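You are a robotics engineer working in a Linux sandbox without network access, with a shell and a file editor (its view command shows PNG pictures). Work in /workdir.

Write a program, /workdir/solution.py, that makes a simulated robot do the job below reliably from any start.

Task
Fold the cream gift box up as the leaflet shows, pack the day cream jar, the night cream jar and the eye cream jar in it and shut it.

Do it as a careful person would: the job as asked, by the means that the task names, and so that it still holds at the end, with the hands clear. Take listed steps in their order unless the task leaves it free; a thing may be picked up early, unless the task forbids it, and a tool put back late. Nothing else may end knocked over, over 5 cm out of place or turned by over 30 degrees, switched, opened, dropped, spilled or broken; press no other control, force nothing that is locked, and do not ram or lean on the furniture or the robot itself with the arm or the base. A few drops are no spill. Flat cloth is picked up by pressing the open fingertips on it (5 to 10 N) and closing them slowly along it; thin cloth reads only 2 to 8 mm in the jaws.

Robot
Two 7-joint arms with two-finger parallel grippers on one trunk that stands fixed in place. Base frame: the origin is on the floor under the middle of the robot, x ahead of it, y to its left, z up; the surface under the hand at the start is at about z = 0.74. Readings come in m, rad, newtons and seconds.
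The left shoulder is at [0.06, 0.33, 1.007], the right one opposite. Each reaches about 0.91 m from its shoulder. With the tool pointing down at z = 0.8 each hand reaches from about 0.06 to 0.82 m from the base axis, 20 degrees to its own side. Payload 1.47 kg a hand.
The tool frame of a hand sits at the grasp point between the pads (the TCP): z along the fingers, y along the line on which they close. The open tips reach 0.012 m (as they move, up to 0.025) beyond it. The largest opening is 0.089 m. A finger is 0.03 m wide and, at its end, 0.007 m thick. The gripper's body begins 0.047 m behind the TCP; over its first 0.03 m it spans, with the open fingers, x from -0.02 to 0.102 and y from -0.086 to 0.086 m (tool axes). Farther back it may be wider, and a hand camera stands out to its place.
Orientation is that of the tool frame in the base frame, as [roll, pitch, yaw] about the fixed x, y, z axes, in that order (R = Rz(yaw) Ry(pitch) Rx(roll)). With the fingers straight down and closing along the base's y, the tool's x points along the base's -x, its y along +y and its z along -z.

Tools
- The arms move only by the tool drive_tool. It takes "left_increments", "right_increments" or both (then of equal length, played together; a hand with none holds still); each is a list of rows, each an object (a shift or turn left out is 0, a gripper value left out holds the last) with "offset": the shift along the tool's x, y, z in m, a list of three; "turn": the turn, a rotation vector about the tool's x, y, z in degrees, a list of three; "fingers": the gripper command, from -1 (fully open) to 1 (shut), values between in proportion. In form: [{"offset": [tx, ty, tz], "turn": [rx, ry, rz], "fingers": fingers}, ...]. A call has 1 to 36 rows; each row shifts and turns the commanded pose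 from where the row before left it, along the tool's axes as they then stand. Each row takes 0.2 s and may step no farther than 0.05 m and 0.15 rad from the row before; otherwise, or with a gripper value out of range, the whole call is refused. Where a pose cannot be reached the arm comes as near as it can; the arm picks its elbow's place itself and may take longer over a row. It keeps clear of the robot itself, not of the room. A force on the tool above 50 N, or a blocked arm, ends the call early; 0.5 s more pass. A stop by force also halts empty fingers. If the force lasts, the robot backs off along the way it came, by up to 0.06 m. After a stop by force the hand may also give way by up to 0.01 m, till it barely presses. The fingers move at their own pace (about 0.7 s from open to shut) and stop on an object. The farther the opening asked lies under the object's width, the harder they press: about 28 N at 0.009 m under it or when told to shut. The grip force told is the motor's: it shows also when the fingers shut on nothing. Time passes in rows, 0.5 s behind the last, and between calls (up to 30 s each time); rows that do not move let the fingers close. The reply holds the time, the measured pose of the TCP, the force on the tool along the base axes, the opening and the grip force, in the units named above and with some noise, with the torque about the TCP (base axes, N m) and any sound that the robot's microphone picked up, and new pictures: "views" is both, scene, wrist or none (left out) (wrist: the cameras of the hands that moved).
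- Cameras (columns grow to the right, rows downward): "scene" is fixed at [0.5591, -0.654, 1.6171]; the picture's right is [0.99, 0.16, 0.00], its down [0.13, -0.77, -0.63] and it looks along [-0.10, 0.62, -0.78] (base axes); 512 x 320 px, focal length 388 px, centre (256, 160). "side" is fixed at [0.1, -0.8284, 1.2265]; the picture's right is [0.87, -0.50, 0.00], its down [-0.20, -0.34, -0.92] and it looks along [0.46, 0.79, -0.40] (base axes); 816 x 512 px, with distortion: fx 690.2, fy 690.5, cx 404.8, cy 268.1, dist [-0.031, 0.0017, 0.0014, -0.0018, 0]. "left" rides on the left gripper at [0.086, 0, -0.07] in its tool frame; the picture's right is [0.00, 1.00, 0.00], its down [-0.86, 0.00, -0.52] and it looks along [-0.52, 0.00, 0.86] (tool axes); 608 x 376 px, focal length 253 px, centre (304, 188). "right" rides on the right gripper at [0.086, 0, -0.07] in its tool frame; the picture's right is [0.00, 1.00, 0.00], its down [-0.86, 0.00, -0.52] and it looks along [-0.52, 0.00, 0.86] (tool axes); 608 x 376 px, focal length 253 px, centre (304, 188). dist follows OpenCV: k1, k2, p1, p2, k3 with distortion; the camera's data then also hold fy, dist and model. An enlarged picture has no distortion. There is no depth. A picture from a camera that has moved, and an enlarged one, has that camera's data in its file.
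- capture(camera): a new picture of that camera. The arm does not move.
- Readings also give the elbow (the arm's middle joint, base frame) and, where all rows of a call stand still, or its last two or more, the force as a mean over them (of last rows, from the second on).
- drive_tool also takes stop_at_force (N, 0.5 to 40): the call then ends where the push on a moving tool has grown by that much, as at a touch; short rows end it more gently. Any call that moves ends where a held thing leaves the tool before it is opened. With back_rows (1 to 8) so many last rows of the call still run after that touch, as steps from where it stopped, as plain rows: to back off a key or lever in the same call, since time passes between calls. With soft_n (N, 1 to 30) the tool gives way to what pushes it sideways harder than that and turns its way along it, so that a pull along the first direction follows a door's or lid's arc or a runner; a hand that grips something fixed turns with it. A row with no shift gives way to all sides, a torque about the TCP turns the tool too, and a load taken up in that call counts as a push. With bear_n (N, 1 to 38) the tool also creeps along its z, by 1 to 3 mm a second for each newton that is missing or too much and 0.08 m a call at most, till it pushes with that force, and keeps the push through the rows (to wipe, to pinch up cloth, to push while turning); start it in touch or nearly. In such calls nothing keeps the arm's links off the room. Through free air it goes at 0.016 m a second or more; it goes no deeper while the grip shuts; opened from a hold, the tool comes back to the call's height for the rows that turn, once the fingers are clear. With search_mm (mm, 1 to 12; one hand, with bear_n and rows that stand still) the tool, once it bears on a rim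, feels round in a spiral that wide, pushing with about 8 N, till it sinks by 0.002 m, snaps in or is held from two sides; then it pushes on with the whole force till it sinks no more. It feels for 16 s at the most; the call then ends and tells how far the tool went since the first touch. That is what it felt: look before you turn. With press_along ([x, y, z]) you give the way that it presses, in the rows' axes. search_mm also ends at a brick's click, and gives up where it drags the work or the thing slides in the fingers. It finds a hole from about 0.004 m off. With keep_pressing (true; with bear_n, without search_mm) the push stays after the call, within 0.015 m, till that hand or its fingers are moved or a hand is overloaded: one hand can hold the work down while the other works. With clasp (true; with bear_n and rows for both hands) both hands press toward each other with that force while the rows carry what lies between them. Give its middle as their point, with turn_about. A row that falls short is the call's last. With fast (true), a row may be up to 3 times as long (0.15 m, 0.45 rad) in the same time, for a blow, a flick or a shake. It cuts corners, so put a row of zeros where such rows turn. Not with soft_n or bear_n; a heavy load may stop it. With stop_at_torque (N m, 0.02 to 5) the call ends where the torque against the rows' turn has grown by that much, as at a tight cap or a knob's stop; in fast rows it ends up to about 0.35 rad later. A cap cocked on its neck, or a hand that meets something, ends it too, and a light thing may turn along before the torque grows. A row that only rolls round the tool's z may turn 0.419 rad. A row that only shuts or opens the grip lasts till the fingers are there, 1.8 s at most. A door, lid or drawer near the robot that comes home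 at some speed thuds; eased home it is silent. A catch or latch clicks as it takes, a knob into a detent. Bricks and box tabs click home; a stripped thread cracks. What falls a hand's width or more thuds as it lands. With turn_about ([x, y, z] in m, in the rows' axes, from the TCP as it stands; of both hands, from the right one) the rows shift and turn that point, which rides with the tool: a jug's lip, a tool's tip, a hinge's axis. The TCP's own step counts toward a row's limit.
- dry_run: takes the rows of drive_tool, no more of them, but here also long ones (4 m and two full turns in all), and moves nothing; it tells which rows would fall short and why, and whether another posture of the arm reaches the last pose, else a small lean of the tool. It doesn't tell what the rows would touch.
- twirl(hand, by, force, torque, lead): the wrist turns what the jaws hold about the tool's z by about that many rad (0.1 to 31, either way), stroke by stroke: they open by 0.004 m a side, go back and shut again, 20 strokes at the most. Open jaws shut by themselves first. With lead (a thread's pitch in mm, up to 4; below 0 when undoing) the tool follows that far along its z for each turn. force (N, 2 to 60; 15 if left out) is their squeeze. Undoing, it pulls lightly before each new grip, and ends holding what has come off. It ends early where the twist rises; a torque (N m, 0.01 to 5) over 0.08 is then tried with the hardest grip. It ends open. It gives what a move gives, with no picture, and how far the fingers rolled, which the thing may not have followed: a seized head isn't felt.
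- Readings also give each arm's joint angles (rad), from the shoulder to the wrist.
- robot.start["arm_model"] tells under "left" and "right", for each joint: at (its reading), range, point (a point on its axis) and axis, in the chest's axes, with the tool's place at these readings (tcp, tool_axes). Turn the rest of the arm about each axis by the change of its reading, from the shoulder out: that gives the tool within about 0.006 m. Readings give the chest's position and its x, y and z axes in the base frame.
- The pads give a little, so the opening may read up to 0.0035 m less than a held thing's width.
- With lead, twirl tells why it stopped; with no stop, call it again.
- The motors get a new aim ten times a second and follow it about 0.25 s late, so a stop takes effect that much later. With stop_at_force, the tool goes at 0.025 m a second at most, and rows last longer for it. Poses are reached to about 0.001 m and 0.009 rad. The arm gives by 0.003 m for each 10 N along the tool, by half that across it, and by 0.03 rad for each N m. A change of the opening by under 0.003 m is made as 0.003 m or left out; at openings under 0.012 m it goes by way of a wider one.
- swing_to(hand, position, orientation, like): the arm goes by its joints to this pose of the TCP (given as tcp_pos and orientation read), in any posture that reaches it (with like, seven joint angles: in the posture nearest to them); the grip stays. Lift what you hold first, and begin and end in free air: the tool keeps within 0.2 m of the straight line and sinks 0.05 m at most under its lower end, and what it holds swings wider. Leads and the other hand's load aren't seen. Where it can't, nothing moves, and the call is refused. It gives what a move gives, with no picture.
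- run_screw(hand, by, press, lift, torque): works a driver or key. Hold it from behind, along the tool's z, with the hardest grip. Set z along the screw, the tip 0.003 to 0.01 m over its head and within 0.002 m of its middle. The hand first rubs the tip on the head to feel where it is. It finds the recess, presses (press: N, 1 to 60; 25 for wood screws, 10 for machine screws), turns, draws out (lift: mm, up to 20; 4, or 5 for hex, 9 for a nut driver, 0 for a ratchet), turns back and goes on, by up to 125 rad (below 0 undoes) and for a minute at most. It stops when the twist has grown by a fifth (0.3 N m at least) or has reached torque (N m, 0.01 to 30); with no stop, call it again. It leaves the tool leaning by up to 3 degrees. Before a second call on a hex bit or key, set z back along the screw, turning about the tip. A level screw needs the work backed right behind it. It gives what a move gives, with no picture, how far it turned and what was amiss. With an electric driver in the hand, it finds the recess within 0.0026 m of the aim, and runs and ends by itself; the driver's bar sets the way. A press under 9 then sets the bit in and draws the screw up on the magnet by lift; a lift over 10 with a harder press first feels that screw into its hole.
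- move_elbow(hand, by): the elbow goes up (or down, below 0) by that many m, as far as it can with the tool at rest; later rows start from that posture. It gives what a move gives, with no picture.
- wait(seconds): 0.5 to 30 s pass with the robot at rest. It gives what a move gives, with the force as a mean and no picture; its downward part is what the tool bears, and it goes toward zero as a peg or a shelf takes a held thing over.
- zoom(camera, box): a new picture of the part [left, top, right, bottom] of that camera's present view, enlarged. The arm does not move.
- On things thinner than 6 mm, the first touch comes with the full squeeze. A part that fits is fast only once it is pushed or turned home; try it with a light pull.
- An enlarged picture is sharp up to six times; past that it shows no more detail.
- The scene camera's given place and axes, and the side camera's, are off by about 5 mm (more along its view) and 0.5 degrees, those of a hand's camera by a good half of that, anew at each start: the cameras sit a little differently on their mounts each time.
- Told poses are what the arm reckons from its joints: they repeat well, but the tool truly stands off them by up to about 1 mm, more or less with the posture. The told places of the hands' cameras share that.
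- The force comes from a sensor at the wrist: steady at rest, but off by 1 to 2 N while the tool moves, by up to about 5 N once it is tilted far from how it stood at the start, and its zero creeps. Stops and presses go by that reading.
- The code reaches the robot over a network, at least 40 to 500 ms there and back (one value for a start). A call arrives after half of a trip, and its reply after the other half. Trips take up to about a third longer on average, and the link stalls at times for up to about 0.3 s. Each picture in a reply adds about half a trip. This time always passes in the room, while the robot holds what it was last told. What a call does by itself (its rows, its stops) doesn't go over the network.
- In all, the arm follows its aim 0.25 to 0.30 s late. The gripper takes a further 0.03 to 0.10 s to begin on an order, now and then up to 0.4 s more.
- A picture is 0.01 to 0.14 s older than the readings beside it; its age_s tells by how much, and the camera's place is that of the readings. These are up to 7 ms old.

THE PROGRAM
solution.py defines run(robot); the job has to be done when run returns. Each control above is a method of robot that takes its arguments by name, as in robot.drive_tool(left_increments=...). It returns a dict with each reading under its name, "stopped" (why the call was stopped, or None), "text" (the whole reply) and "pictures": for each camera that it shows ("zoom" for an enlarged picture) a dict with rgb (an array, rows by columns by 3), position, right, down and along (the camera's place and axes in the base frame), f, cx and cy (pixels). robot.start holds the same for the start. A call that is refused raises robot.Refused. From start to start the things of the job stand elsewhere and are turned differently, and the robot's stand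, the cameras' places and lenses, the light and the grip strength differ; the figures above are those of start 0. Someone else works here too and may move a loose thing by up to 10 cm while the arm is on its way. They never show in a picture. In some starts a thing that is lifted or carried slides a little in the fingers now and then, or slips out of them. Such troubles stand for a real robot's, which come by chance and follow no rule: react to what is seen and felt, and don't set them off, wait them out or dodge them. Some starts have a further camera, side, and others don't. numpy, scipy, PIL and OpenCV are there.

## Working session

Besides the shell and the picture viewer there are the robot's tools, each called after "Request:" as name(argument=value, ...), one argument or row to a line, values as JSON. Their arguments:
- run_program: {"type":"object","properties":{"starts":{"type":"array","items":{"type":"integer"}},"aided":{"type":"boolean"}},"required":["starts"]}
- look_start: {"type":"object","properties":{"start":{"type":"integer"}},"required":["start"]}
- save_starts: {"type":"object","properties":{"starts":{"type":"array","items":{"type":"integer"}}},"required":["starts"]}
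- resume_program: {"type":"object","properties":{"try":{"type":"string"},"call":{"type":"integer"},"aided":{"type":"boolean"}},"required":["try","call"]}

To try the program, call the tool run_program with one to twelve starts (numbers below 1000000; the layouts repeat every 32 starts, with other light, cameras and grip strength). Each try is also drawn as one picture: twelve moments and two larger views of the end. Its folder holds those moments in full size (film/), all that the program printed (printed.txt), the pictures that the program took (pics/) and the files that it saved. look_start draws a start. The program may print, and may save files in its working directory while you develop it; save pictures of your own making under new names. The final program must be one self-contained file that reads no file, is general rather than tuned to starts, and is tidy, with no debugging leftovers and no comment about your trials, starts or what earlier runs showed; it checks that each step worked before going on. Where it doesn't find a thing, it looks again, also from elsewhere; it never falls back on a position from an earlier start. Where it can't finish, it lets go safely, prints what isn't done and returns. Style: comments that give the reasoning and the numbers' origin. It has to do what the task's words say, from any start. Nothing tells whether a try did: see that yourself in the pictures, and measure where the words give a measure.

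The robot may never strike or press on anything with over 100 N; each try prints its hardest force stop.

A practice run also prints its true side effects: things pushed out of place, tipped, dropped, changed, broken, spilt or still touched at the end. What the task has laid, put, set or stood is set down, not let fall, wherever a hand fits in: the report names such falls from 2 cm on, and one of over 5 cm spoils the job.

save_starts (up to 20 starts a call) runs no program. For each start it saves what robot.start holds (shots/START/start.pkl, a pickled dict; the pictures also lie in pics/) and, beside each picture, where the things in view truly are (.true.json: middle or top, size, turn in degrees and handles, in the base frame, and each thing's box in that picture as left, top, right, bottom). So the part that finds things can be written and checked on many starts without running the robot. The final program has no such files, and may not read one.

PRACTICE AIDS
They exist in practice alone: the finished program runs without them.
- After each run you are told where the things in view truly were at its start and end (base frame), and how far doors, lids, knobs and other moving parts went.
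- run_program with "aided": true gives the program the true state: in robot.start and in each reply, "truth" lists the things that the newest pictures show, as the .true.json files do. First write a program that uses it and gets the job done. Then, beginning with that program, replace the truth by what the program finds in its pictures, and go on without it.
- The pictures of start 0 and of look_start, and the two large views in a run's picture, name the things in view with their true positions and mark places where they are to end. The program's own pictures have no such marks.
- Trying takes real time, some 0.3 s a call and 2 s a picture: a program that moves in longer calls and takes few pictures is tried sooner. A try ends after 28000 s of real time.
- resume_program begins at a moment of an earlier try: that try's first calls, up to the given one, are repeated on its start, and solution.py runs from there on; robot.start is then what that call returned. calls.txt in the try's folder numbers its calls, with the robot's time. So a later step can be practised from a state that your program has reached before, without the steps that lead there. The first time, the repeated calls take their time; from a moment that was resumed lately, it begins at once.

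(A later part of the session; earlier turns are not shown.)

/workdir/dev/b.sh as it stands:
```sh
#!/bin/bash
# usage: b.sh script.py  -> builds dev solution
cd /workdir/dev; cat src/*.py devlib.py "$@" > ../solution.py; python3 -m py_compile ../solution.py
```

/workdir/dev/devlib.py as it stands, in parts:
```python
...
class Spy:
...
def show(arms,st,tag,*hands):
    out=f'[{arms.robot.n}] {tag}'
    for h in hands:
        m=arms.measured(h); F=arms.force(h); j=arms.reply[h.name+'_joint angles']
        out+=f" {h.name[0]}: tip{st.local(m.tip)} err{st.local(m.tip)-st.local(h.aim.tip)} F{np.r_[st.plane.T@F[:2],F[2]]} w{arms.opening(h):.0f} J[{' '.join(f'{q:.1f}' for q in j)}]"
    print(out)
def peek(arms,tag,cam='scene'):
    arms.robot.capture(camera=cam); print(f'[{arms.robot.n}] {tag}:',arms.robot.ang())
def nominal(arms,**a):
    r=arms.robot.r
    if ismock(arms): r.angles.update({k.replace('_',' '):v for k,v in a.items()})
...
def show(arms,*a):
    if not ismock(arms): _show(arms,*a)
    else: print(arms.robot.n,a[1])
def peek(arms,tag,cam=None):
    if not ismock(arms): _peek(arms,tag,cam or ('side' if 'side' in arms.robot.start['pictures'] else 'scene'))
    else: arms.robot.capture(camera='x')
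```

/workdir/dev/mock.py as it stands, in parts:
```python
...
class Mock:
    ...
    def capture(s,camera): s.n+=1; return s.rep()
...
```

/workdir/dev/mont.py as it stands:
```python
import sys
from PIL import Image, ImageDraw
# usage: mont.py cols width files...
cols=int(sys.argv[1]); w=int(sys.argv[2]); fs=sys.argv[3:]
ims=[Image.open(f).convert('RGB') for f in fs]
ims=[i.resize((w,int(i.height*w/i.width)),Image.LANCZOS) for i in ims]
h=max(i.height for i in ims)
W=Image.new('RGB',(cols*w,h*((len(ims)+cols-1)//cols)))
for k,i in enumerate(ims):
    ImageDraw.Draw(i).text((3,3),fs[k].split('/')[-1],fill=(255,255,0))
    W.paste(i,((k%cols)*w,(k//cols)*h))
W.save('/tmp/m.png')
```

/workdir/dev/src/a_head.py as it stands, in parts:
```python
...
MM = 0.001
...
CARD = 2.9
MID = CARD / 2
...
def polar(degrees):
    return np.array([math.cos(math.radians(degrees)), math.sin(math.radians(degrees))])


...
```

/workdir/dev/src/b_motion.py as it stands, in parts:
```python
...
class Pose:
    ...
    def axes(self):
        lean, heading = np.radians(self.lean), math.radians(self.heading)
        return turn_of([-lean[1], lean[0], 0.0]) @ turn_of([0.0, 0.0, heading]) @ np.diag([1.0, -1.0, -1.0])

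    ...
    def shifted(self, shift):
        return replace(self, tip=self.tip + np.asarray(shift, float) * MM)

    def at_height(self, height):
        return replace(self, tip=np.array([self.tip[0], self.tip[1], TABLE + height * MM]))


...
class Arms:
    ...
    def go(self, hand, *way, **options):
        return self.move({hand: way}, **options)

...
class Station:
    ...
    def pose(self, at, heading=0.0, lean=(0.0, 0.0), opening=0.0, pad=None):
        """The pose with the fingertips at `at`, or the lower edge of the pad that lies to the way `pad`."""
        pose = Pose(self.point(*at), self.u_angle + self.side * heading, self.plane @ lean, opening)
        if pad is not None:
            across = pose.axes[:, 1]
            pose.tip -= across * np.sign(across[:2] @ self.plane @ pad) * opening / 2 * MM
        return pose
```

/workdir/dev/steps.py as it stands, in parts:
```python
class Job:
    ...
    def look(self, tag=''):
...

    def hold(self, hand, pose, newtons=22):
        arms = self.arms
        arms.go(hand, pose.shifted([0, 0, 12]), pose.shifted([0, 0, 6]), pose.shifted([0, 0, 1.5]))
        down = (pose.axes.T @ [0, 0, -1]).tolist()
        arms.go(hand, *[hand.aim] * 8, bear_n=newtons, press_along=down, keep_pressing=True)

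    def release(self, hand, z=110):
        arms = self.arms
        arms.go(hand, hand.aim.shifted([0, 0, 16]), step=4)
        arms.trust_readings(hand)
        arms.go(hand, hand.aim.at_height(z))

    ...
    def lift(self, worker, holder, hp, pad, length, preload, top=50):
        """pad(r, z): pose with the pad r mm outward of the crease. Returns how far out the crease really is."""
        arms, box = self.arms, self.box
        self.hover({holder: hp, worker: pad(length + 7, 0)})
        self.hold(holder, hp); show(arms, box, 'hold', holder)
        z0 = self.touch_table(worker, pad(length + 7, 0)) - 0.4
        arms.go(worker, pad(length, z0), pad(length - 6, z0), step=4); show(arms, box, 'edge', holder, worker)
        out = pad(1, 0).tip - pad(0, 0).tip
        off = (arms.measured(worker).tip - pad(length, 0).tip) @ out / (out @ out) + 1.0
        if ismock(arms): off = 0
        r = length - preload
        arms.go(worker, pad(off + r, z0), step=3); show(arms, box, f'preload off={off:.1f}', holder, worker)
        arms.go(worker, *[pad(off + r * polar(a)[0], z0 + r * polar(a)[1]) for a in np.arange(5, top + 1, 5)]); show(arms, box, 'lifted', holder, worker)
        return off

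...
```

Request:
run_program(
  starts=[29],
  aided=true,
)

```text
start 29: the program ran to its end; ended at 206 s after 89 calls; force stops 0; side effects: none; picture: runs/016_start29/film.png
truly, at the start (base frame, m): cream gift box middle [0.596, -0.028, 0.741], turned 12.0 degrees; day cream jar middle [0.49, 0.246, 0.752], turned -63.0 degrees; cream gift box inside top [0.596, -0.026, 0.743], turned 12.0 degrees; night cream jar middle [0.597, -0.283, 0.752], turned 97.0 degrees; eye cream jar middle [0.718, -0.28, 0.752], turned -36.0 degrees; cream gift box left front ear middle [0.502, -0.129, 0.741], turned to -0.0 degrees (shut 90.0, open 0.0); cream gift box left lid wing middle [0.464, 0.102, 0.741], turned to 0.0 degrees (shut 90.0, open 0.0); cream gift box inner wall middle [0.622, -0.153, 0.741], turned to 0.0 degrees (shut 90.0, open 0.0); cream gift box lid flap middle [0.551, 0.187, 0.741], turned to 0.0 degrees (shut 90.0, open 0.0); cream gift box wall top middle [0.617, -0.129, 0.741], turned to -0.0 degrees (shut 90.0, open 0.0); cream gift box lid middle [0.565, 0.12, 0.741], turned to -0.0 degrees (shut 90.0, open 0.0); cream gift box left back ear middle [0.47, 0.025, 0.741], turned to 0.0 degrees (shut 90.0, open 0.0); cream gift box front wall middle [0.612, -0.104, 0.741], turned to -0.0 degrees (shut 90.0, open 0.0); cream gift box back wall middle [0.58, 0.049, 0.741], turned to -0.0 degrees (shut 90.0, open 0.0); cream gift box left side middle [0.485, -0.051, 0.741], turned to 0.0 degrees (shut 90.0, open 0.0); cream gift box right lid wing middle [0.665, 0.144, 0.741], turned to 0.0 degrees (shut 90.0, open 0.0)
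truly, at the end (base frame, m): cream gift box middle [0.573, -0.04, 0.742], turned -1.0 degrees; day cream jar middle [0.49, 0.246, 0.752], turned -63.0 degrees; cream gift box inside top [0.573, -0.038, 0.743], turned -1.0 degrees; night cream jar middle [0.597, -0.283, 0.752], turned 97.0 degrees; eye cream jar middle [0.718, -0.28, 0.752], turned -36.0 degrees; cream gift box right front ear middle [0.643, -0.095, 0.769], turned to 88.4 degrees (shut 90.0, open 0.0); cream gift box inner wall middle [0.572, -0.168, 0.742], turned to -0.0 degrees (shut 90.0, open 0.0); cream gift box wall top middle [0.572, -0.143, 0.742], turned to -0.0 degrees (shut 90.0, open 0.0); cream gift box lid middle [0.575, 0.111, 0.742], turned to 0.0 degrees (shut 90.0, open 0.0); cream gift box front wall middle [0.572, -0.118, 0.742], turned to 0.1 degrees (shut 90.0, open 0.0); cream gift box left front ear middle [0.503, -0.093, 0.768], turned to 89.2 degrees (shut 90.0, open 0.0); cream gift box lid flap middle [0.576, 0.18, 0.742], turned to -0.0 degrees (shut 90.0, open 0.0); cream gift box right back ear middle [0.647, 0.014, 0.768], turned to 86.2 degrees (shut 90.0, open 0.0); cream gift box right lid wing middle [0.678, 0.112, 0.742], turned to 0.0 degrees (shut 90.0, open 0.0); cream gift box back wall middle [0.574, 0.038, 0.742], turned to -0.0 degrees (shut 90.0, open 0.0); cream gift box right side middle [0.67, -0.041, 0.763], turned to 75.8 degrees (shut 90.0, open 0.0)
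truly, parts that move: cream gift box left front ear turns from 90 (shut) to 0 (open) degrees: -0 at the start, -7.9 to 172 on the way, 89.2 at the end; cream gift box left lid wing turns from 90 (shut) to 0 (open) degrees: 0 at the start, 0 to 0 on the way, 0 at the end; cream gift box inner wall turns from 90 (shut) to 0 (open) degrees: 0 at the start, 0 to 0 on the way, -0 at the end; cream gift box lid flap turns from 90 (shut) to 0 (open) degrees: 0 at the start, 0 to 0 on the way, -0 at the end; cream gift box wall top turns from 90 (shut) to 0 (open) degrees: -0 at the start, -0 to -0 on the way, -0 at the end; cream gift box lid turns from 90 (shut) to 0 (open) degrees: -0 at the start, -0.1 to -0 on the way, 0 at the end; cream gift box left back ear turns from 90 (shut) to 0 (open) degrees: 0 at the start, -7.9 to 171.4 on the way, 88.2 at the end; cream gift box front wall turns from 90 (shut) to 0 (open) degrees: -0 at the start, -0 to 0.2 on the way, 0.1 at the end
  1.2   3.1] err[-0.9 -0.8 -0. ] F[-4.  -0.9  3.9] w61 J[0.5 0.4 0.1 2.2 -0.2 0.5 -0.8]
[43] preload off=-4.1 l: tip[48.9  5.6  5. ] err[ 6.9 -2.4  0.6] F[-0.4  2.1 20.7] w0 J[0.1 0.9 0.5 1.4 0.1 0.8 0.3] r: tip[-96.2   1.9   2.6] err[-5.5 -0.1 -0.5] F[-10.2  -1.9   4.9] w62 J[0.5 0.4 0.1 2.2 -0.2 0.5 -0.8]
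[44] lifted l: tip[51.4  5.9  4.7] err[ 9.4 -2.1  0.3] F[ 2.6  0.4 21.4] w0 J[0.1 0.9 0.5 1.4 0.1 0.8 0.3] r: tip[-85.3   1.6  27.1] err[-6.5 -0.4 -1.5] F[-11.7  -2.    4. ] w62 J[0.5 0.4 0.1 2.1 -0.1 0.6 -0.8]
[45] over l: tip[53.5  6.1  4.7] err[11.5 -1.9  0.3] F[ 4.1  0.8 21.8] w0 J[0.1 0.9 0.5 1.4 0.1 0.8 0.3] r: tip[-34.1   1.1  30.3] err[-0.7 -0.1  3.8] F[-5.5 -1.4  7.3] w62 J[0.5 0.4 0.1 2.2 -0.2 0.1 -0.9]
[46] over: sR=81 sL=137 feR=-1 feL=-4 beR=-1 beL=-4 | c=[0.581, -0.042, 0.741] yaw=-1.0 tilt=0
[53] LOOK near sR=81 sL=82 feR=-1 feL=-1 beR=-1 beL=-1 | c=[0.571, -0.04, 0.741] yaw=-1.0 tilt=0
[57] hold l: tip[ 1.6 36.2  4.1] err[ 1.6  1.2 -0.3] F[-4.4  3.  14.5] w0 J[-0.1 0.7 0.6 1.9 0.4 0.4 -0.1]
[59] ear l: tip[ 2.5 35.5  4.1] err[ 2.5  0.5 -0.3] F[-3.5  1.8 15.2] w0 J[-0.1 0.7 0.6 1.9 0.4 0.4 -0.1] r: tip[ 69.9 -23.8   6.7] err[-0.  -0.   0.7] F[-0.2 -0.6 -0.3] w0 J[0.4 0.8 0.0 1.6 0.3 0.8 0.2]
[60] ear: sR=77 sL=82 feR=166 beR=-1 beL=-1 | c=[0.573, -0.042, 0.741] yaw=-1.0 tilt=0
[64] ear l: tip[ 3.  35.4  4.2] err[ 3.   0.4 -0.2] F[-1.8  0.4 14.2] w0 J[-0.1 0.7 0.6 1.9 0.4 0.4 -0.1] r: tip[-69.6 -24.2   7.4] err[ 0.3 -0.4  1.4] F[ 2. -1.  0.] w0 J[0.5 0.4 0.0 2.2 0.4 0.5 0.2]
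[65] ear: sR=77 sL=74 feR=88 feL=172 beR=-1 beL=-1 | c=[0.574, -0.042, 0.741] yaw=-1.0 tilt=0
[71] LOOK front sR=77 sL=73 feR=88 feL=89 beR=-1 beL=-1 | c=[0.572, -0.04, 0.741] yaw=-1.0 tilt=0
[75] hold r: tip[  1.3 -34.7   4.1] err[ 1.3  0.3 -0.3] F[-5.2 -3.  14.9] w0 J[0.2 0.6 0.2 2.0 0.9 0.6 -0.4]
[77] ear r: tip[  1.7 -34.6   4.1] err[ 1.7  0.4 -0.3] F[-2.9 -2.3 14.1] w0 J[0.2 0.6 0.2 2.0 0.9 0.6 -0.4] l: tip[70.1 23.6  8. ] err[ 0.2 -0.1  2. ] F[-0.1  0.4  0.3] w0 J[0.2 0.9 0.4 1.4 -0.2 0.8 0.5]
[78] ear: sR=76 sL=73 feR=88 feL=89 beR=167 | c=[0.574, -0.04, 0.741] yaw=-1.0 tilt=0
[82] ear r: tip[  2.3 -34.5   4.2] err[ 2.3  0.5 -0.2] F[-2.7 -1.9 13.8] w0 J[0.2 0.6 0.2 2.0 0.9 0.6 -0.4] l: tip[-69.5  23.9   8. ] err[0.5 0.1 2. ] F[0.9 0.  0.1] w0 J[0.2 0.6 0.4 2.0 -0.1 0.5 0.6]
[83] ear: sR=76 sL=78 feR=88 feL=89 beR=86 beL=171 | c=[0.574, -0.039, 0.741] yaw=-1.0 tilt=0
[89] LOOK back sR=76 sL=78 feR=88 feL=89 beR=86 beL=88 | c=[0.573, -0.04, 0.742] yaw=-1.0 tilt=0
```

```bash
cd /workdir; head -22 runs/016_start29/printed.txt | cut -c1-260; P=runs/016_start29/pics; python3 dev/mont.py 2 760 $(ls $P/*_left.png | tail -1) $(ls $P/*_right.png | tail -1) $(ls $P/*_side.png | tail -1) $(ls $P/*_scene.png | tail -1)
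```

```text
4.1 [0.291, 0.131, -0.042, 1.754, 0.007, 1.255, 0.246] [0.147, 0.3059, 1.291]
8.3 [0.3, 0.131, -0.051, 1.751, 0.01, 1.258, 0.244] [0.1469, -0.306, 1.2909]
[5] LOOK   | c=[0.596, -0.028, 0.741] yaw=12.0 tilt=0
[5] look l: tip[ 30.2 169.6 214.9] err[0. 0. 0.] F[ 0.1 -0.2  0.1] w89 J[0.4 0.3 -0.0 1.6 0.0 1.2 0.5] r: tip[  30.1 -130.4  214.3] err[0. 0. 0.] F[ 0.1  0.1 -0.3] w89 J[0.3 0.5 -0.0 1.3 0.0 1.3 0.1]
[11] clasp l: tip[  0.3 206.4   2.9] err[ 0.3  1.8 -0. ] F[-0.1  4.   2.8] w61 J[0.3 0.5 -0.0 2.1 0.1 0.6 0.4] r: tip[   0.2 -116.1    3.1] err[ 0.2 -2.5 -0. ] F[ 0.1 -3.8  0.7] w61 J[0.3 0.7 0.0 1.7 0.1 0.7 0.0]
[12] moved l: tip[ -0.2 207.4   2.8] err[-0.2  2.8 -0.1] F[-2.6  4.3  4.6] w61 J[0.3 0.5 0.0 2.0 0.1 0.6 0.2] r: tip[  -0.2 -115.4    3.2] err[-0.2 -1.8  0.1] F[ 0.3 -3.4  0.3] w61 J[0.3 0.5 0.0 2.0 0.1 0.6 0.2]
[17] LOOK   | c=[0.57, -0.039, 0.742] yaw=0.0 tilt=0
  TEXT call 19 right hand out of reach, approached as far as the arm can: row 4 (row 4: the arm is stretched; short by 0.012 m and 0.0 rad)
[21] hold l: tip[-40.5   6.6   5.1] err[ 1.5 -1.4  0.7] F[-4.9  5.5 22.1] w0 J[0.0 0.6 0.5 2.1 -0.1 0.1 -2.5]
[24] edge l: tip[-40.5   6.2   5.1] err[ 1.5 -1.8  0.7] F[-4.8  4.7 21.9] w0 J[0.0 0.6 0.5 2.1 -0.1 0.1 -2.5] r: tip[102.4   2.1   3.3] err[3.5 0.1 1.1] F[9.4 1.7 0.4] w62 J[0.4 1.1 0.1 0.8 -0.1 1.2 -1.2]
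[25] preload off=-1.5 l: tip[-41.9   5.2   5.4] err[ 0.1 -2.8  1. ] F[-6.2  3.7 21.9] w0 J[0.0 0.6 0.5 2.1 -0.1 0.1 -2.5] r: tip[100.2   0.7   5. ] err[ 6.9 -1.3  2.9] F[13.7  0.7  0.3] w63 J[0.4 1.1 0.1 0.9 -0.1 1.2 -1.2]
[26] lifted l: tip[-42.1   5.    5.4] err[-0.1 -3.   1. ] F[-6.5  3.6 22.2] w0 J[0.0 0.6 0.5 2.1 -0.1 0.1 -2.5] r: tip[87.9  1.7 32.1] err[ 6.4 -0.3  4.5] F[9.5 0.9 4.6] w63 J[0.4 1.0 0.1 1.0 -0.1 1.2 -1.2]
[27] over l: tip[-42.    4.9   5.4] err[ 0.  -3.1  1. ] F[-6.5  2.8 22. ] w0 J[0.0 0.6 0.5 2.1 -0.1 0.1 -2.5] r: tip[39.7  2.4 30.8] err[3.7 1.2 4.3] F[4.2 0.6 6.6] w62 J[0.3 1.0 0.2 1.0 0.1 1.4 -1.3]
[28] over: sR=136 feR=-2 beR=-2 | c=[0.57, -0.043, 0.741] yaw=0.0 tilt=0
[35] LOOK far sR=81 feR=-1 beR=-1 | c=[0.57, -0.04, 0.741] yaw=0.0 tilt=0
[39] hold l: tip[45.7  6.2  5. ] err[ 3.7 -1.8  0.6] F[-5.3  3.6 20.9] w0 J[0.1 0.9 0.5 1.4 0.1 0.8 0.3]
[42] edge l: tip[46.2  6.   4.9] err[ 4.2 -2.   0.5] F[-4.9  3.4 21.8] w0 J[0.1 0.9 0.5 1.4 0.1 0.8 0.3] r: tip[-99.7   1.2   3.1] err[-0.9 -0.8 -0. ] F[-4.  -0.9  3.9] w61 J[0.5 0.4 0.1 2.2 -0.2 0.5 -0.8]
[43] preload off=-4.1 l: tip[48.9  5.6  5. ] err[ 6.9 -2.4  0.6] F[-0.4  2.1 20.7] w0 J[0.1 0.9 0.5 1.4 0.1 0.8 0.3] r: tip[-96.2   1.9   2.6] err[-5.5 -0.1 -0.5] F[-10.2  -1.9   4.9] w62 J[0.5 0.4 0.1 2.2 -0.2 0.5 -0.8]
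[44] lifted l: tip[51.4  5.9  4.7] err[ 9.4 -2.1  0.3] F[ 2.6  0.4 21.4] w0 J[0.1 0.9 0.5 1.4 0.1 0.8 0.3] r: tip[-85.3   1.6  27.1] err[-6.5 -0.4 -1.5] F[-11.7  -2.    4. ] w62 J[0.5 0.4 0.1 2.1 -0.1 0.6 -0.8]
[45] over l: tip[53.5  6.1  4.7] err[11.5 -1.9  0.3] F[ 4.1  0.8 21.8] w0 J[0.1 0.9 0.5 1.4 0.1 0.8 0.3] r: tip[-34.1   1.1  30.3] err[-0.7 -0.1  3.8] F[-5.5 -1.4  7.3] w62 J[0.5 0.4 0.1 2.2 -0.2 0.1 -0.9]
[46] over: sR=81 sL=137 feR=-1 feL=-4 beR=-1 beL=-4 | c=[0.581, -0.042, 0.741] yaw=-1.0 tilt=0
[53] LOOK near sR=81 sL=82 feR=-1 feL=-1 beR=-1 beL=-1 | c=[0.571, -0.04, 0.741] yaw=-1.0 tilt=0
```

View /tmp/m.png

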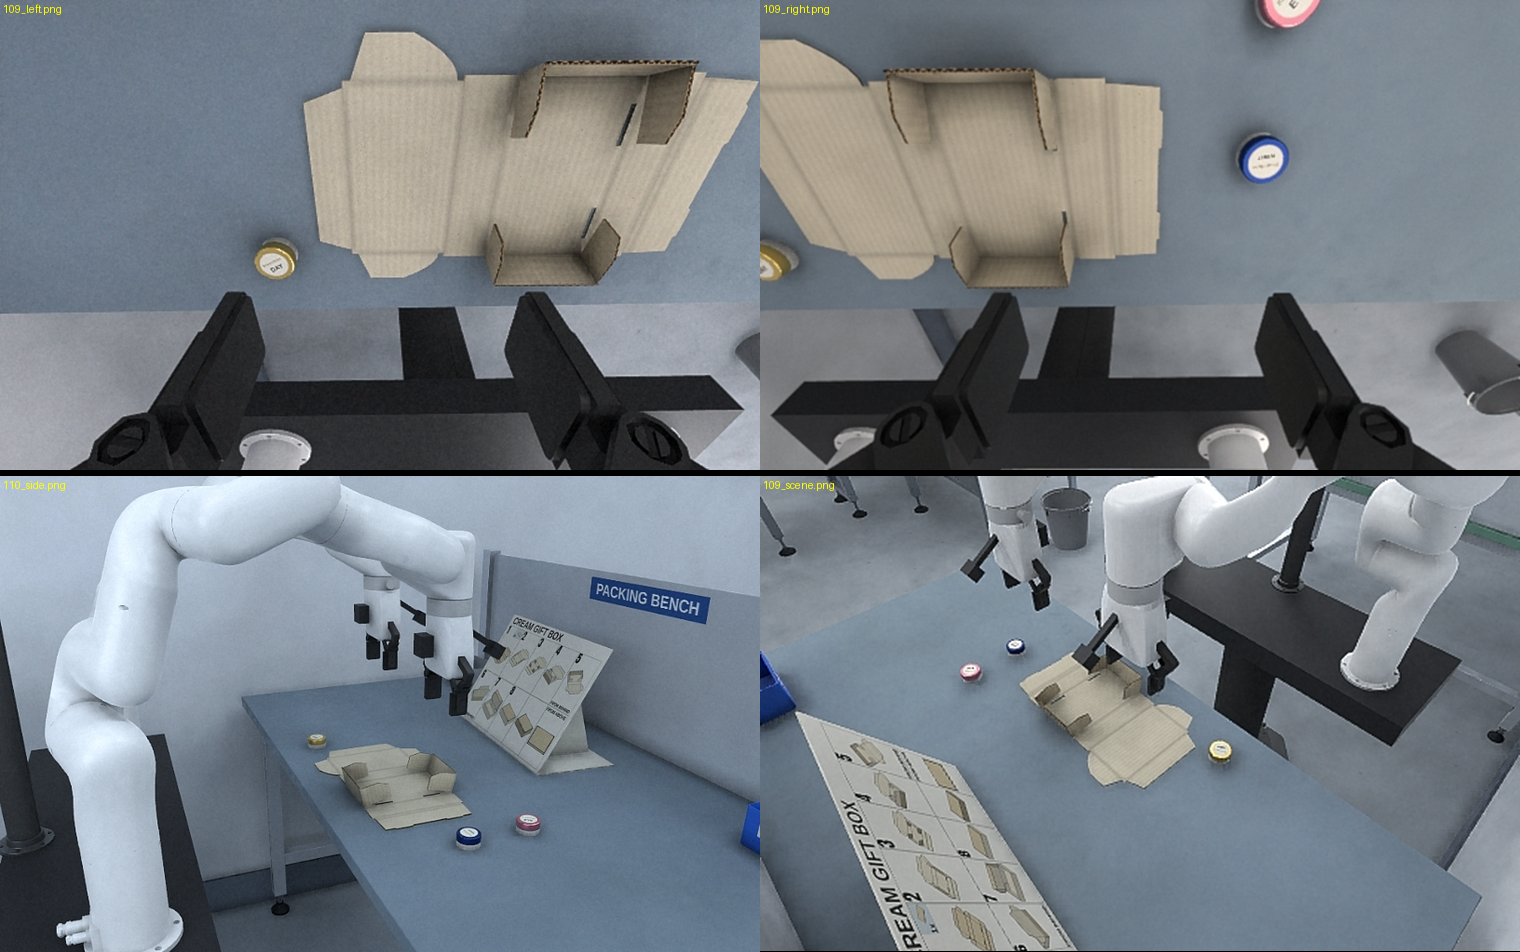

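```bash
cd /workdir/dev; python3 - <<'E'
s=open('steps.py').read()
s=s.replace('''    def hold(self, hand, pose, newtons=22):
        arms = self.arms
        arms.go(hand, pose.shifted([0, 0, 12]), pose.shifted([0, 0, 6]), pose.shifted([0, 0, 1.5]))
        down = (pose.axes.T @ [0, 0, -1]).tolist()
        arms.go(hand, *[hand.aim] * 8, bear_n=newtons, press_along=down, keep_pressing=True)
''','''    def hold(self, hand, pose, newtons=22, against=(0, 0)):
        arms = self.arms
        arms.go(hand, pose.shifted([0, 0, 12]), pose.shifted([0, 0, 6]), pose.shifted([0, 0, 1.5]))
        down = (pose.axes.T @ [0, 0, -1]).tolist()
        home = hand.shoulder - pose.tip[:2]
        pull = np.array([*(home / np.linalg.norm(home) * 0.3 * newtons + against), 0.0])
        arms.go(hand, *[hand.aim.shifted(pull * share) for share in (0, 0, .2, .4, .6, .8, 1, 1, 1, 1)], bear_n=newtons, press_along=down, keep_pressing=True)
''')
s=s.replace('''        self.hold(holder, hp); show(arms, box, 'hold', holder)
        z0''','''        out = pad(1, 0).tip - pad(0, 0).tip
        self.hold(holder, hp, 25, out[:2] / MM * 4); show(arms, box, 'hold', holder)
        z0''').replace('''        out = pad(1, 0).tip - pad(0, 0).tip
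        off =''','''        off =''')
s+='''
    def fold_front(self):
        arms, box, F, L = self.arms, self.box, self.F, self.L
        hp = box.pose((0, 32, CARD), 0, (0, 33), 0)
        pad = lambda r, z: box.pose((0, -56.5 - r, z), 0, (0, -5), 60, (0, -1))
        off = self.lift(F, L, hp, pad, 89.5, 8, 50); peek(arms, 'lifted')
        arms.go(F, pad(off + 35, 68), pad(off + 1, 68), step=6); show(arms, box, 'upright', L, F); peek(arms, 'upright')
        arms.go(F, pad(off + 40, 64), pad(off + 75, 64), pad(off + 80, 110), step=12); peek(arms, 'free'); nominal(arms, front=45)
        def lead(y, z, lean=25.0, opening=35.0):
            return box.pose((0, -56.5 - off + y, z), 0, (0, -lean), opening, (0, 1))
        way = [lead(-100, 110), lead(-100, 40)]
        way += [lead(-74 * polar(a)[0] - 11 * polar(a)[1], MID + 74 * polar(a)[1] - 11 * polar(a)[0]) for a in range(40, 91, 10)]
        arms.go(F, *way[:2]); arms.go(F, *way[2:], step=7); show(arms, box, 'raised', L, F); peek(arms, 'raised'); nominal(arms, front=90)
        def roll(phi):
            rim = min(0.6 * phi, 90)
            lean = np.interp(phi, [90, 160], [25, 0])
            crease = np.array([0, 43.1 + MID]) + 6.9 * polar(90 - rim)
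            along, normal = polar(90 - phi), polar(180 - phi)
            corners = np.array([[0, 0], 6.3 * polar(lean), 13.5 * polar(lean) + 8.5 * polar(90 + lean)])
            y, z = crease + 25 * along + (MID - (corners @ normal).min()) * normal
            return lead(y, z, lean, 35 if phi < 90 else min(35, (y + 1) / polar(lean)[0]))
        for a, b in ((10, 45), (50, 90), (95, 130), (135, 165)):
            arms.go(F, *[roll(phi) for phi in range(a, b + 1, 5)]); show(arms, box, f'roll {b}', L, F); peek(arms, 'roll')
        pinch = box.pose((0, -53 - off, 14), 0, (0, 0), 0)
        arms.go(F, pinch, pinch, pinch, pinch); show(arms, box, 'pinch', L, F); peek(arms, 'pinch')
        arms.go(F, replace(pinch, opening=40)); peek(arms, 'opened')
        arms.go(F, replace(pinch, opening=40).at_height(110)); nominal(arms, rim=90, inner=90, far_side=90, near_side=90)
        self.release(L)
'''
open('steps.py','w').write(s)
E
cat > f3.py <<'E'
def run(robot):
    robot=Spy(robot); robot.capture(camera='side'); job=Job(robot); job.look()
    nominal(job.arms,far_side=77,near_side=77,far_front_ear=88,near_front_ear=88,far_back_ear=88,near_back_ear=88)
    job.fold_front(); job.look('front')
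E
./b.sh steps.py f3.py; python3 mock.py | grep call
```

```text
   call 14 rows 10: hands 12 knuckle1/rib-1 | table 100 right/carrier1 | card 70 right/carrier1/near front ear | reach 0.564
   call 16 rows 11: hands 21 knuckle1/rib-1 | table 100 right/carrier1 | card 71 right/carrier1/near front ear | reach 0.559
   call 25 rows 8: hands 32 knuckle1/knuckle-1 | table 59 right/carrier1 | card 2 right/body/inner | reach 0.544
   call 27 rows 7: hands 24 knuckle1/knuckle-1 | table 59 right/carrier1 | card -3 right/body/inner | reach 0.565
   call 29 rows 4: hands 28 knuckle1/knuckle-1 | table 52 right/carrier-1 | card -8 right/body/inner | reach 0.563
   call 31 rows 1: hands 17 knuckle1/knuckle-1 | table 52 right/carrier-1 | card -9 right/body/inner | reach 0.563
   call 35 rows 3: hands 17 knuckle1/knuckle-1 | table 70 left/carrier-1 | card 46 left/carrier-1/near back ear | reach 0.506
```

Request:
resume_program(
  try="016_start29",
  call=88,
  aided=true,
)

```text
start 29: the program ran to its end; ended at 257 s after 37 calls; force stops 0; side effects: none; picture: runs/017_start29/film.png
truly, at the start (base frame, m): cream gift box middle [0.596, -0.028, 0.741], turned 12.0 degrees; day cream jar middle [0.49, 0.246, 0.752], turned -63.0 degrees; cream gift box inside top [0.596, -0.026, 0.743], turned 12.0 degrees; night cream jar middle [0.597, -0.283, 0.752], turned 97.0 degrees; eye cream jar middle [0.718, -0.28, 0.752], turned -36.0 degrees; cream gift box left front ear middle [0.502, -0.129, 0.741], turned to -0.0 degrees (shut 90.0, open 0.0); cream gift box left lid wing middle [0.464, 0.102, 0.741], turned to 0.0 degrees (shut 90.0, open 0.0); cream gift box inner wall middle [0.622, -0.153, 0.741], turned to 0.0 degrees (shut 90.0,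 open 0.0); cream gift box lid flap middle [0.551, 0.187, 0.741], turned to 0.0 degrees (shut 90.0, open 0.0); cream gift box wall top middle [0.617, -0.129, 0.741], turned to -0.0 degrees (shut 90.0, open 0.0); cream gift box lid middle [0.565, 0.12, 0.741], turned to -0.0 degrees (shut 90.0, open 0.0); cream gift box left back ear middle [0.47, 0.025, 0.741], turned to 0.0 degrees (shut 90.0, open 0.0); cream gift box front wall middle [0.612, -0.104, 0.741], turned to -0.0 degrees (shut 90.0, open 0.0); cream gift box back wall middle [0.58, 0.049, 0.741], turned to -0.0 degrees (shut 90.0, open 0.0); cream gift box left side middle [0.485, -0.051, 0.741], turned to 0.0 degrees (shut 90.0, open 0.0); cream gift box right lid wing middle [0.665, 0.144, 0.741], turned to 0.0 degrees (shut 90.0, open 0.0)
truly, at the end (base frame, m): cream gift box middle [0.568, -0.039, 0.742], turned -1.0 degrees; day cream jar middle [0.49, 0.246, 0.752], turned -63.0 degrees; cream gift box inside top [0.568, -0.038, 0.743], turned -1.0 degrees; night cream jar middle [0.597, -0.283, 0.752], turned 97.0 degrees; eye cream jar middle [0.718, -0.28, 0.752], turned -36.0 degrees; cream gift box right front ear middle [0.638, -0.094, 0.769], turned to 88.3 degrees (shut 90.0, open 0.0); cream gift box inner wall middle [0.567, -0.167, 0.75], turned to -1.3 degrees (shut 90.0, open 0.0); cream gift box wall top middle [0.567, -0.142, 0.747], turned to 3.4 degrees (shut 90.0, open 0.0); cream gift box lid middle [0.57, 0.112, 0.742], turned to -0.0 degrees (shut 90.0, open 0.0); cream gift box right back ear middle [0.642, 0.015, 0.768], turned to 86.1 degrees (shut 90.0, open 0.0); cream gift box front wall middle [0.567, -0.118, 0.744], turned to 6.1 degrees (shut 90.0, open 0.0);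 cream gift box lid flap middle [0.571, 0.18, 0.742], turned to -0.0 degrees (shut 90.0, open 0.0); cream gift box right lid wing middle [0.672, 0.113, 0.742], turned to -0.0 degrees (shut 90.0, open 0.0); cream gift box left front ear middle [0.498, -0.092, 0.768], turned to 89.1 degrees (shut 90.0, open 0.0); cream gift box back wall middle [0.569, 0.039, 0.742], turned to 0.0 degrees (shut 90.0, open 0.0); cream gift box right side middle [0.665, -0.041, 0.763], turned to 75.8 degrees (shut 90.0, open 0.0)
truly, parts that move: cream gift box left front ear turns from 90 (shut) to 0 (open) degrees: -0 at the start, -7.9 to 172 on the way, 89.1 at the end; cream gift box left lid wing turns from 90 (shut) to 0 (open) degrees: 0 at the start, 0 to 0 on the way, 0 at the end; cream gift box inner wall turns from 90 (shut) to 0 (open) degrees: 0 at the start, -1.4 to 0 on the way, -1.3 at the end; cream gift box lid flap turns from 90 (shut) to 0 (open) degrees: 0 at the start, 0 to 0 on the way, -0 at the end; cream gift box wall top turns from 90 (shut) to 0 (open) degrees: -0 at the start, -0 to 3.4 on the way, 3.4 at the end; cream gift box lid turns from 90 (shut) to 0 (open) degrees: -0 at the start, -0.1 to -0 on the way, -0 at the end; cream gift box left back ear turns from 90 (shut) to 0 (open) degrees: 0 at the start, -7.9 to 171.4 on the way, 88.1 at the end; cream gift box front wall turns from 90 (shut) to 0 (open) degrees: -0 at the start, -0 to 6.1 on the way, 6.1 at the end
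w0 J[-0.1 0.8 0.6 1.9 0.4 0.4 -0.0] r: tip[  0.9 -30.2  70.9] err[ 0.9 -0.9  0.3] F[ 0.2 -0.4 -0.1] w60 J[0.4 0.5 0.0 1.8 0.1 0.8 0.4]
[15] upright: sR=76 sL=78 feR=88 feL=89 beR=86 beL=88 fw=6 wt=3 iw=-1 | c=[0.574, -0.041, 0.741] yaw=-1.0 tilt=0
[17] free: sR=76 sL=78 feR=88 feL=89 beR=86 beL=88 fw=6 wt=3 iw=-1 | c=[0.574, -0.041, 0.741] yaw=-1.0 tilt=0
[19] raised l: tip[ 0.6 31.   3.6] err[ 6.9 -1.1 -0.8] F[ 0.1  3.1 25.7] w0 J[-0.1 0.8 0.6 1.9 0.4 0.4 -0.0] r: tip[  0.4 -85.2  67.9] err[ 0.4 -0.2 -0.1] F[ 0.2 -0.7 -0.2] w34 J[0.1 0.4 0.1 2.0 0.6 0.7 -0.2]
[20] raised: sR=76 sL=78 feR=88 feL=89 beR=86 beL=88 fw=6 wt=3 iw=-1 | c=[0.574, -0.041, 0.741] yaw=-1.0 tilt=0
[21] roll 45 l: tip[ 0.6 30.9  3.6] err[ 6.9 -1.2 -0.8] F[-0.   3.2 25.6] w0 J[-0.1 0.8 0.6 1.9 0.4 0.4 -0.0] r: tip[  0.4 -55.7  63.6] err[0.4 0.  0.1] F[ 0.4 -0.7 -0.5] w34 J[0.2 0.4 0.1 2.0 0.6 0.7 -0.1]
[22] roll: sR=76 sL=78 feR=88 feL=89 beR=86 beL=88 fw=6 wt=3 iw=-1 | c=[0.574, -0.041, 0.741] yaw=-1.0 tilt=0
[23] roll 90 l: tip[ 0.6 30.9  3.6] err[ 6.9 -1.2 -0.8] F[ 0.1  3.  25.7] w0 J[-0.1 0.8 0.6 1.9 0.4 0.4 -0.0] r: tip[  0.6 -43.9  42.4] err[ 0.6 -0.6 -0.3] F[ 0.3 -0.4 -0.1] w34 J[0.2 0.5 0.1 2.0 0.6 0.7 -0.2]
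[24] roll: sR=76 sL=78 feR=88 feL=89 beR=86 beL=88 fw=6 wt=3 iw=-1 | c=[0.574, -0.041, 0.741] yaw=-1.0 tilt=0
[25] roll 130 l: tip[ 0.6 30.8  3.6] err[ 6.9 -1.3 -0.8] F[ 0.1  2.9 25.8] w0 J[-0.1 0.8 0.6 1.9 0.4 0.4 -0.0] r: tip[  1.  -45.   28.3] err[ 1.   0.2 -0.1] F[ 0.2 -0.6 -0.3] w28 J[0.4 0.5 -0.0 1.9 0.3 0.7 0.2]
[26] roll: sR=76 sL=78 feR=88 feL=89 beR=86 beL=88 fw=6 wt=3 iw=-1 | c=[0.574, -0.041, 0.741] yaw=-1.0 tilt=0
[27] roll 165 l: tip[ 0.6 30.8  3.6] err[ 6.9 -1.2 -0.8] F[ 1.   1.1 25.1] w0 J[-0.1 0.8 0.6 1.9 0.4 0.4 -0.0] r: tip[  1.  -51.2  20.9] err[1.  0.  0.1] F[-0.1 -0.2 -0.2] w16 J[0.6 0.6 -0.1 1.8 0.1 0.8 0.4]
[28] roll: sR=76 sL=78 feR=88 feL=89 beR=86 beL=88 fw=6 wt=3 iw=-1 | c=[0.574, -0.041, 0.741] yaw=-1.0 tilt=0
[29] pinch l: tip[ 0.6 30.8  3.6] err[ 6.9 -1.2 -0.8] F[ 1.   1.1 25.1] w0 J[-0.1 0.8 0.6 1.9 0.4 0.4 -0.0] r: tip[  0.2 -54.5  13.4] err[ 0.2  0.1 -0.6] F[ 0.  -0.4 -0.1] w0 J[0.6 0.6 -0.1 1.8 0.1 0.7 0.4]
[30] pinch: sR=76 sL=78 feR=88 feL=89 beR=86 beL=88 fw=6 wt=3 iw=-1 | c=[0.574, -0.041, 0.741] yaw=-1.0 tilt=0
[32] opened: sR=76 sL=78 feR=88 feL=89 beR=86 beL=88 fw=6 wt=3 iw=-1 | c=[0.574, -0.041, 0.741] yaw=-1.0 tilt=0
[37] LOOK front sR=76 sL=78 feR=88 feL=89 beR=86 beL=88 fw=6 wt=3 iw=-1 | c=[0.568, -0.039, 0.742] yaw=-1.0 tilt=0
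```

```bash
cd /workdir; head -9 runs/017_start29/printed.txt | sed 's/J\[[^]]*\]//g' | cut -c1-260; sed -i 's/ J\[{.*}\]"/"/' dev/devlib.py; grep -n "w{arms" dev/devlib.py | cut -c1-200; P=runs/017_start29/pics; ls $P | grep png | tr '\n' ' '
```

```text
[3] LOOK  sR=76 feR=88 feL=89 beR=86 | c=[0.573, -0.04, 0.742] yaw=-1.0 tilt=0
[7] hold l: tip[ 0.4 31.   3.6] err[ 6.8 -1.  -0.8] F[-0.7  2.8 26. ] w0 
[10] edge l: tip[ 0.5 30.9  3.6] err[ 6.8 -1.1 -0.8] F[-0.7  2.8 25.9] w0  r: tip[   0.6 -116.8    2.9] err[ 0.6 -6.6 -0.2] F[-1.4 -9.5  1.6] w62 
[11] preload off=1.6 l: tip[ 0.5 31.   3.6] err[ 6.8 -1.  -0.8] F[-0.7  2.9 25.9] w0  r: tip[   0.6 -116.7    2.9] err[ 0.6 -6.9 -0.2] F[-1.3 -9.4  1.8] w62 
[12] lifted l: tip[ 0.6 31.2  3.6] err[ 6.9 -0.9 -0.8] F[-0.6  2.7 25.8] w0  r: tip[  0.5 -80.6  65.5] err[ 0.5  0.  -0. ] F[ 0.  -0.4 -0.1] w60 
[13] lifted: sR=76 sL=78 feR=88 feL=89 beR=86 beL=88 fw=6 wt=3 iw=-1 | c=[0.574, -0.041, 0.741] yaw=-1.0 tilt=0
[14] upright l: tip[ 0.6 31.2  3.6] err[ 6.9 -0.9 -0.8] F[-0.7  3.  26. ] w0  r: tip[  0.9 -30.2  70.9] err[ 0.9 -0.9  0.3] F[ 0.2 -0.4 -0.1] w60 
[15] upright: sR=76 sL=78 feR=88 feL=89 beR=86 beL=88 fw=6 wt=3 iw=-1 | c=[0.574, -0.041, 0.741] yaw=-1.0 tilt=0
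[17] free: sR=76 sL=78 feR=88 feL=89 beR=86 beL=88 fw=6 wt=3 iw=-1 | c=[0.574, -0.041, 0.741] yaw=-1.0 tilt=0
39:        out+=f" {h.name[0]}: tip{st.local(m.tip)} err{st.local(m.tip)-st.local(h.aim.tip)} F{np.r_[st.plane.T@F[:2],F[2]]} w{arms.opening(h):.0f}"
112_left.png 112_right.png 112_scene.png 113_side.png 115_left.png 115_right.png 115_scene.png 126_scene.png 128_scene.png 130_scene.png 133_scene.png 135_scene.png 137_scene.png 139_scene.png 141_scene.png 143_scene.png 145_scene.png 150_left.png 150_right.png 150_scene.png 
```

```bash
cd /workdir/dev; python3 - <<'E'
s=open('steps.py').read()
a=s.index("        off = self.lift(F, L, hp, pad, 89.5, 8, 50)"); b=s.index("        def lead(")
s=s[:a]+'''        off = self.lift(F, L, hp, pad, 89.5, 11, 30); peek(arms, 'lifted')
        wedge = lambda r, z: box.pose((0, -56.5 - off - r, z), 0, (0, -35), 44, (0, -1))
        arms.go(F, pad(off + 88, 34), pad(off + 102, 25), step=10); peek(arms, 'rest')
        arms.go(F, wedge(102, 20), wedge(102, 5.5))
        def under(a):
            if a < 55:
                r, z = 88 * polar(a) - 14 * polar(55)
                return wedge(r, max(z, 5.5))
            return wedge(*(74 * polar(a) + MID * polar(a - 90) + [0, MID]))
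        arms.go(F, *[under(a) for a in range(10, 96, 5)], step=8); show(arms, box, 'upright', L, F); peek(arms, 'upright')
        arms.go(F, *[under(a) for a in range(85, 30, -15)], wedge(100, 60), wedge(100, 100), step=20); peek(arms, 'free'); nominal(arms, front=45)
'''+s[b:]
s=s.replace("""step=7); show(arms, box, 'raised', L, F); peek(arms, 'raised'); nominal(arms, front=90)""","""step=7); show(arms, box, 'raised', F); peek(arms, 'raised'); nominal(arms, front=90, rim=90, inner=90)""")
s=s.replace("show(arms, box, f'roll {b}', L, F)","show(arms, box, f'roll {b}', F)")
open('steps.py','w').write(s)
E
./b.sh steps.py f3.py; python3 mock.py | grep call
```

```text
   call 30 rows 7: hands 24 knuckle1/knuckle-1 | table 59 right/carrier1 | card 13 right/carrier1/rim | reach 0.565
   call 32 rows 4: hands 28 knuckle1/knuckle-1 | table 52 right/carrier1 | card 6 right/carrier1/front | reach 0.563
   call 34 rows 1: hands 17 knuckle1/knuckle-1 | table 52 right/carrier-1 | card 19 right/carrier1/rim | reach 0.563
   call 38 rows 3: hands 17 knuckle1/knuckle-1 | table 70 left/carrier-1 | card 46 left/carrier-1/near back ear | reach 0.506
```

Request:
resume_program(
  try="016_start29",
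  call=88,
  aided=true,
)

```text
start 29: the program ran to its end; ended at 259 s after 40 calls; force stops 0; side effects: none; picture: runs/018_start29/film.png
truly, at the start (base frame, m): cream gift box middle [0.596, -0.028, 0.741], turned 12.0 degrees; day cream jar middle [0.49, 0.246, 0.752], turned -63.0 degrees; cream gift box inside top [0.596, -0.026, 0.743], turned 12.0 degrees; night cream jar middle [0.597, -0.283, 0.752], turned 97.0 degrees; eye cream jar middle [0.718, -0.28, 0.752], turned -36.0 degrees; cream gift box left front ear middle [0.502, -0.129, 0.741], turned to -0.0 degrees (shut 90.0, open 0.0); cream gift box left lid wing middle [0.464, 0.102, 0.741], turned to 0.0 degrees (shut 90.0, open 0.0); cream gift box inner wall middle [0.622, -0.153, 0.741], turned to 0.0 degrees (shut 90.0, open 0.0); cream gift box lid flap middle [0.551, 0.187, 0.741], turned to 0.0 degrees (shut 90.0, open 0.0); cream gift box wall top middle [0.617, -0.129, 0.741], turned to -0.0 degrees (shut 90.0, open 0.0); cream gift box lid middle [0.565, 0.12, 0.741], turned to -0.0 degrees (shut 90.0, open 0.0); cream gift box left back ear middle [0.47, 0.025, 0.741], turned to 0.0 degrees (shut 90.0, open 0.0); cream gift box front wall middle [0.612, -0.104, 0.741], turned to -0.0 degrees (shut 90.0, open 0.0); cream gift box back wall middle [0.58, 0.049, 0.741], turned to -0.0 degrees (shut 90.0, open 0.0); cream gift box left side middle [0.485, -0.051, 0.741], turned to 0.0 degrees (shut 90.0, open 0.0); cream gift box right lid wing middle [0.665, 0.144, 0.741], turned to 0.0 degrees (shut 90.0, open 0.0)
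truly, at the end (base frame, m): cream gift box middle [0.569, -0.039, 0.741], turned -1.0 degrees; day cream jar middle [0.49, 0.246, 0.752], turned -63.0 degrees; cream gift box inside top [0.569, -0.037, 0.743], turned -1.0 degrees; night cream jar middle [0.597, -0.283, 0.752], turned 97.0 degrees; eye cream jar middle [0.718, -0.28, 0.752], turned -36.0 degrees; cream gift box right front ear middle [0.639, -0.094, 0.769], turned to 88.3 degrees (shut 90.0, open 0.0); cream gift box lid middle [0.57, 0.112, 0.742], turned to -0.0 degrees (shut 90.0, open 0.0); cream gift box inner wall middle [0.567, -0.166, 0.742], turned to -0.9 degrees (shut 90.0, open 0.0); cream gift box wall top middle [0.568, -0.142, 0.742], turned to 1.0 degrees (shut 90.0, open 0.0); cream gift box right back ear middle [0.642, 0.015, 0.768], turned to 86.1 degrees (shut 90.0, open 0.0); cream gift box lid flap middle [0.571, 0.181, 0.742], turned to -0.0 degrees (shut 90.0, open 0.0); cream gift box front wall middle [0.568, -0.117, 0.742], turned to 0.1 degrees (shut 90.0, open 0.0); cream gift box right lid wing middle [0.673, 0.114, 0.742], turned to -0.0 degrees (shut 90.0, open 0.0); cream gift box left front ear middle [0.499, -0.092, 0.768], turned to 89.1 degrees (shut 90.0, open 0.0); cream gift box back wall middle [0.569, 0.039, 0.742], turned to 0.0 degrees (shut 90.0, open 0.0); cream gift box right side middle [0.665, -0.04, 0.763], turned to 75.8 degrees (shut 90.0, open 0.0)
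truly, parts that move: cream gift box left front ear turns from 90 (shut) to 0 (open) degrees: -0 at the start, -0 to 89.2 on the way, 89.1 at the end; cream gift box left lid wing turns from 90 (shut) to 0 (open) degrees: 0 at the start, 0 to 0 on the way, 0 at the end; cream gift box inner wall turns from 90 (shut) to 0 (open) degrees: 0 at the start, -1 to 14.1 on the way, -0.9 at the end; cream gift box lid flap turns from 90 (shut) to 0 (open) degrees: 0 at the start, 0 to 0 on the way, -0 at the end; cream gift box wall top turns from 90 (shut) to 0 (open) degrees: -0 at the start, -0 to 16.5 on the way, 1 at the end; cream gift box lid turns from 90 (shut) to 0 (open) degrees: -0 at the start, -0.1 to -0 on the way, -0 at the end; cream gift box left back ear turns from 90 (shut) to 0 (open) degrees: 0 at the start, 0 to 88.2 on the way, 88.1 at the end; cream gift box front wall turns from 90 (shut) to 0 (open) degrees: -0 at the start, -0.1 to 12.2 on the way, 0.1 at the end
 tilt=0
[7] hold l: tip[ 0.2 30.9  3.6] err[ 6.5 -1.2 -0.8] F[-0.5  2.4 25.9] w0
[10] edge l: tip[ 0.2 30.9  3.6] err[ 6.5 -1.2 -0.8] F[-0.7  2.7 26.2] w0 r: tip[   0.2 -116.6    2.8] err[ 0.2 -6.5 -0.1] F[-2.3 -8.5  2. ] w62
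[11] preload off=1.5 l: tip[ 0.2 31.   3.6] err[ 6.5 -1.1 -0.8] F[-0.6  2.8 26.2] w0 r: tip[   0.5 -116.2    2.5] err[ 0.5 -9.6 -0.4] F[ -2.5 -11.4   2.6] w62
[12] lifted l: tip[ 0.2 31.3  3.6] err[ 6.5 -0.8 -0.8] F[-0.9  3.3 26.5] w0 r: tip[   0.8 -103.    42.5] err[ 0.8 -6.9  0.3] F[-1.7 -9.6  2.7] w62
[13] lifted: sR=76 sL=78 feR=88 feL=89 beR=86 beL=88 fw=12 wt=16 iw=14 | c=[0.574, -0.04, 0.741] yaw=-1.0 tilt=0
[15] rest: sR=76 sL=78 feR=88 feL=89 beR=86 beL=88 wt=1 iw=-1 | c=[0.574, -0.04, 0.741] yaw=-1.0 tilt=0
[17] upright l: tip[ 0.2 31.2  3.7] err[ 6.5 -0.9 -0.7] F[ 0.7  2.5 24.3] w0 r: tip[ -0.1 -34.7  87.2] err[-0.1  0.2 -0.7] F[ 0.6 -0.8 -0.7] w44
[18] upright: sR=76 sL=78 feR=88 feL=89 beR=86 beL=88 wt=1 iw=-1 | c=[0.574, -0.04, 0.741] yaw=-1.0 tilt=0
[20] free: sR=76 sL=78 feR=88 feL=89 beR=86 beL=88 wt=1 iw=-1 | c=[0.574, -0.04, 0.741] yaw=-1.0 tilt=0
[22] raised r: tip[ -0.2 -84.4  67.7] err[-0.2  0.4 -0.3] F[ 0.3 -0.7 -0.4] w35
[23] raised: sR=76 sL=78 feR=88 feL=89 beR=86 beL=88 wt=1 iw=-1 | c=[0.574, -0.041, 0.741] yaw=-1.0 tilt=0
[24] roll 45 r: tip[ -0.4 -55.   63.3] err[-0.4  0.6 -0.2] F[ 0.5 -0.5 -0.4] w35
[25] roll: sR=76 sL=78 feR=88 feL=89 beR=86 beL=88 wt=1 iw=-1 | c=[0.574, -0.041, 0.741] yaw=-1.0 tilt=0
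[26] roll 90 r: tip[  0.1 -43.1  42.7] err[0.1 0.1 0. ] F[ 0.5 -0.8 -0.3] w35
[27] roll: sR=76 sL=78 feR=88 feL=89 beR=86 beL=88 wt=1 iw=-1 | c=[0.574, -0.041, 0.741] yaw=-1.0 tilt=0
[28] roll 130 r: tip[  0.2 -45.3  27.9] err[ 0.2 -0.2 -0.5] F[ 0.  -0.5  0. ] w28
[29] roll: sR=76 sL=78 feR=88 feL=89 beR=86 beL=88 wt=1 iw=-1 | c=[0.574, -0.041, 0.741] yaw=-1.0 tilt=0
[30] roll 165 r: tip[  0.5 -50.8  20.6] err[ 0.5  0.3 -0.2] F[ 0.1 -0.1  0.1] w16
[31] roll: sR=76 sL=78 feR=88 feL=89 beR=86 beL=88 wt=1 iw=-1 | c=[0.574, -0.041, 0.741] yaw=-1.0 tilt=0
[32] pinch l: tip[ 0.1 30.9  3.7] err[ 6.4 -1.2 -0.7] F[ 0.7  2.  24.2] w0 r: tip[ -0.3 -54.1  13.8] err[-0.3  0.4 -0.2] F[-0.2 -0.1 -0.1] w0
[33] pinch: sR=76 sL=78 feR=88 feL=89 beR=86 beL=88 wt=1 iw=-1 | c=[0.574, -0.041, 0.741] yaw=-1.0 tilt=0
[35] opened: sR=76 sL=78 feR=88 feL=89 beR=86 beL=88 wt=1 iw=-1 | c=[0.574, -0.041, 0.741] yaw=-1.0 tilt=0
[40] LOOK front sR=76 sL=78 feR=88 feL=89 beR=86 beL=88 wt=1 iw=-1 | c=[0.569, -0.039, 0.741] yaw=-1.0 tilt=0
```

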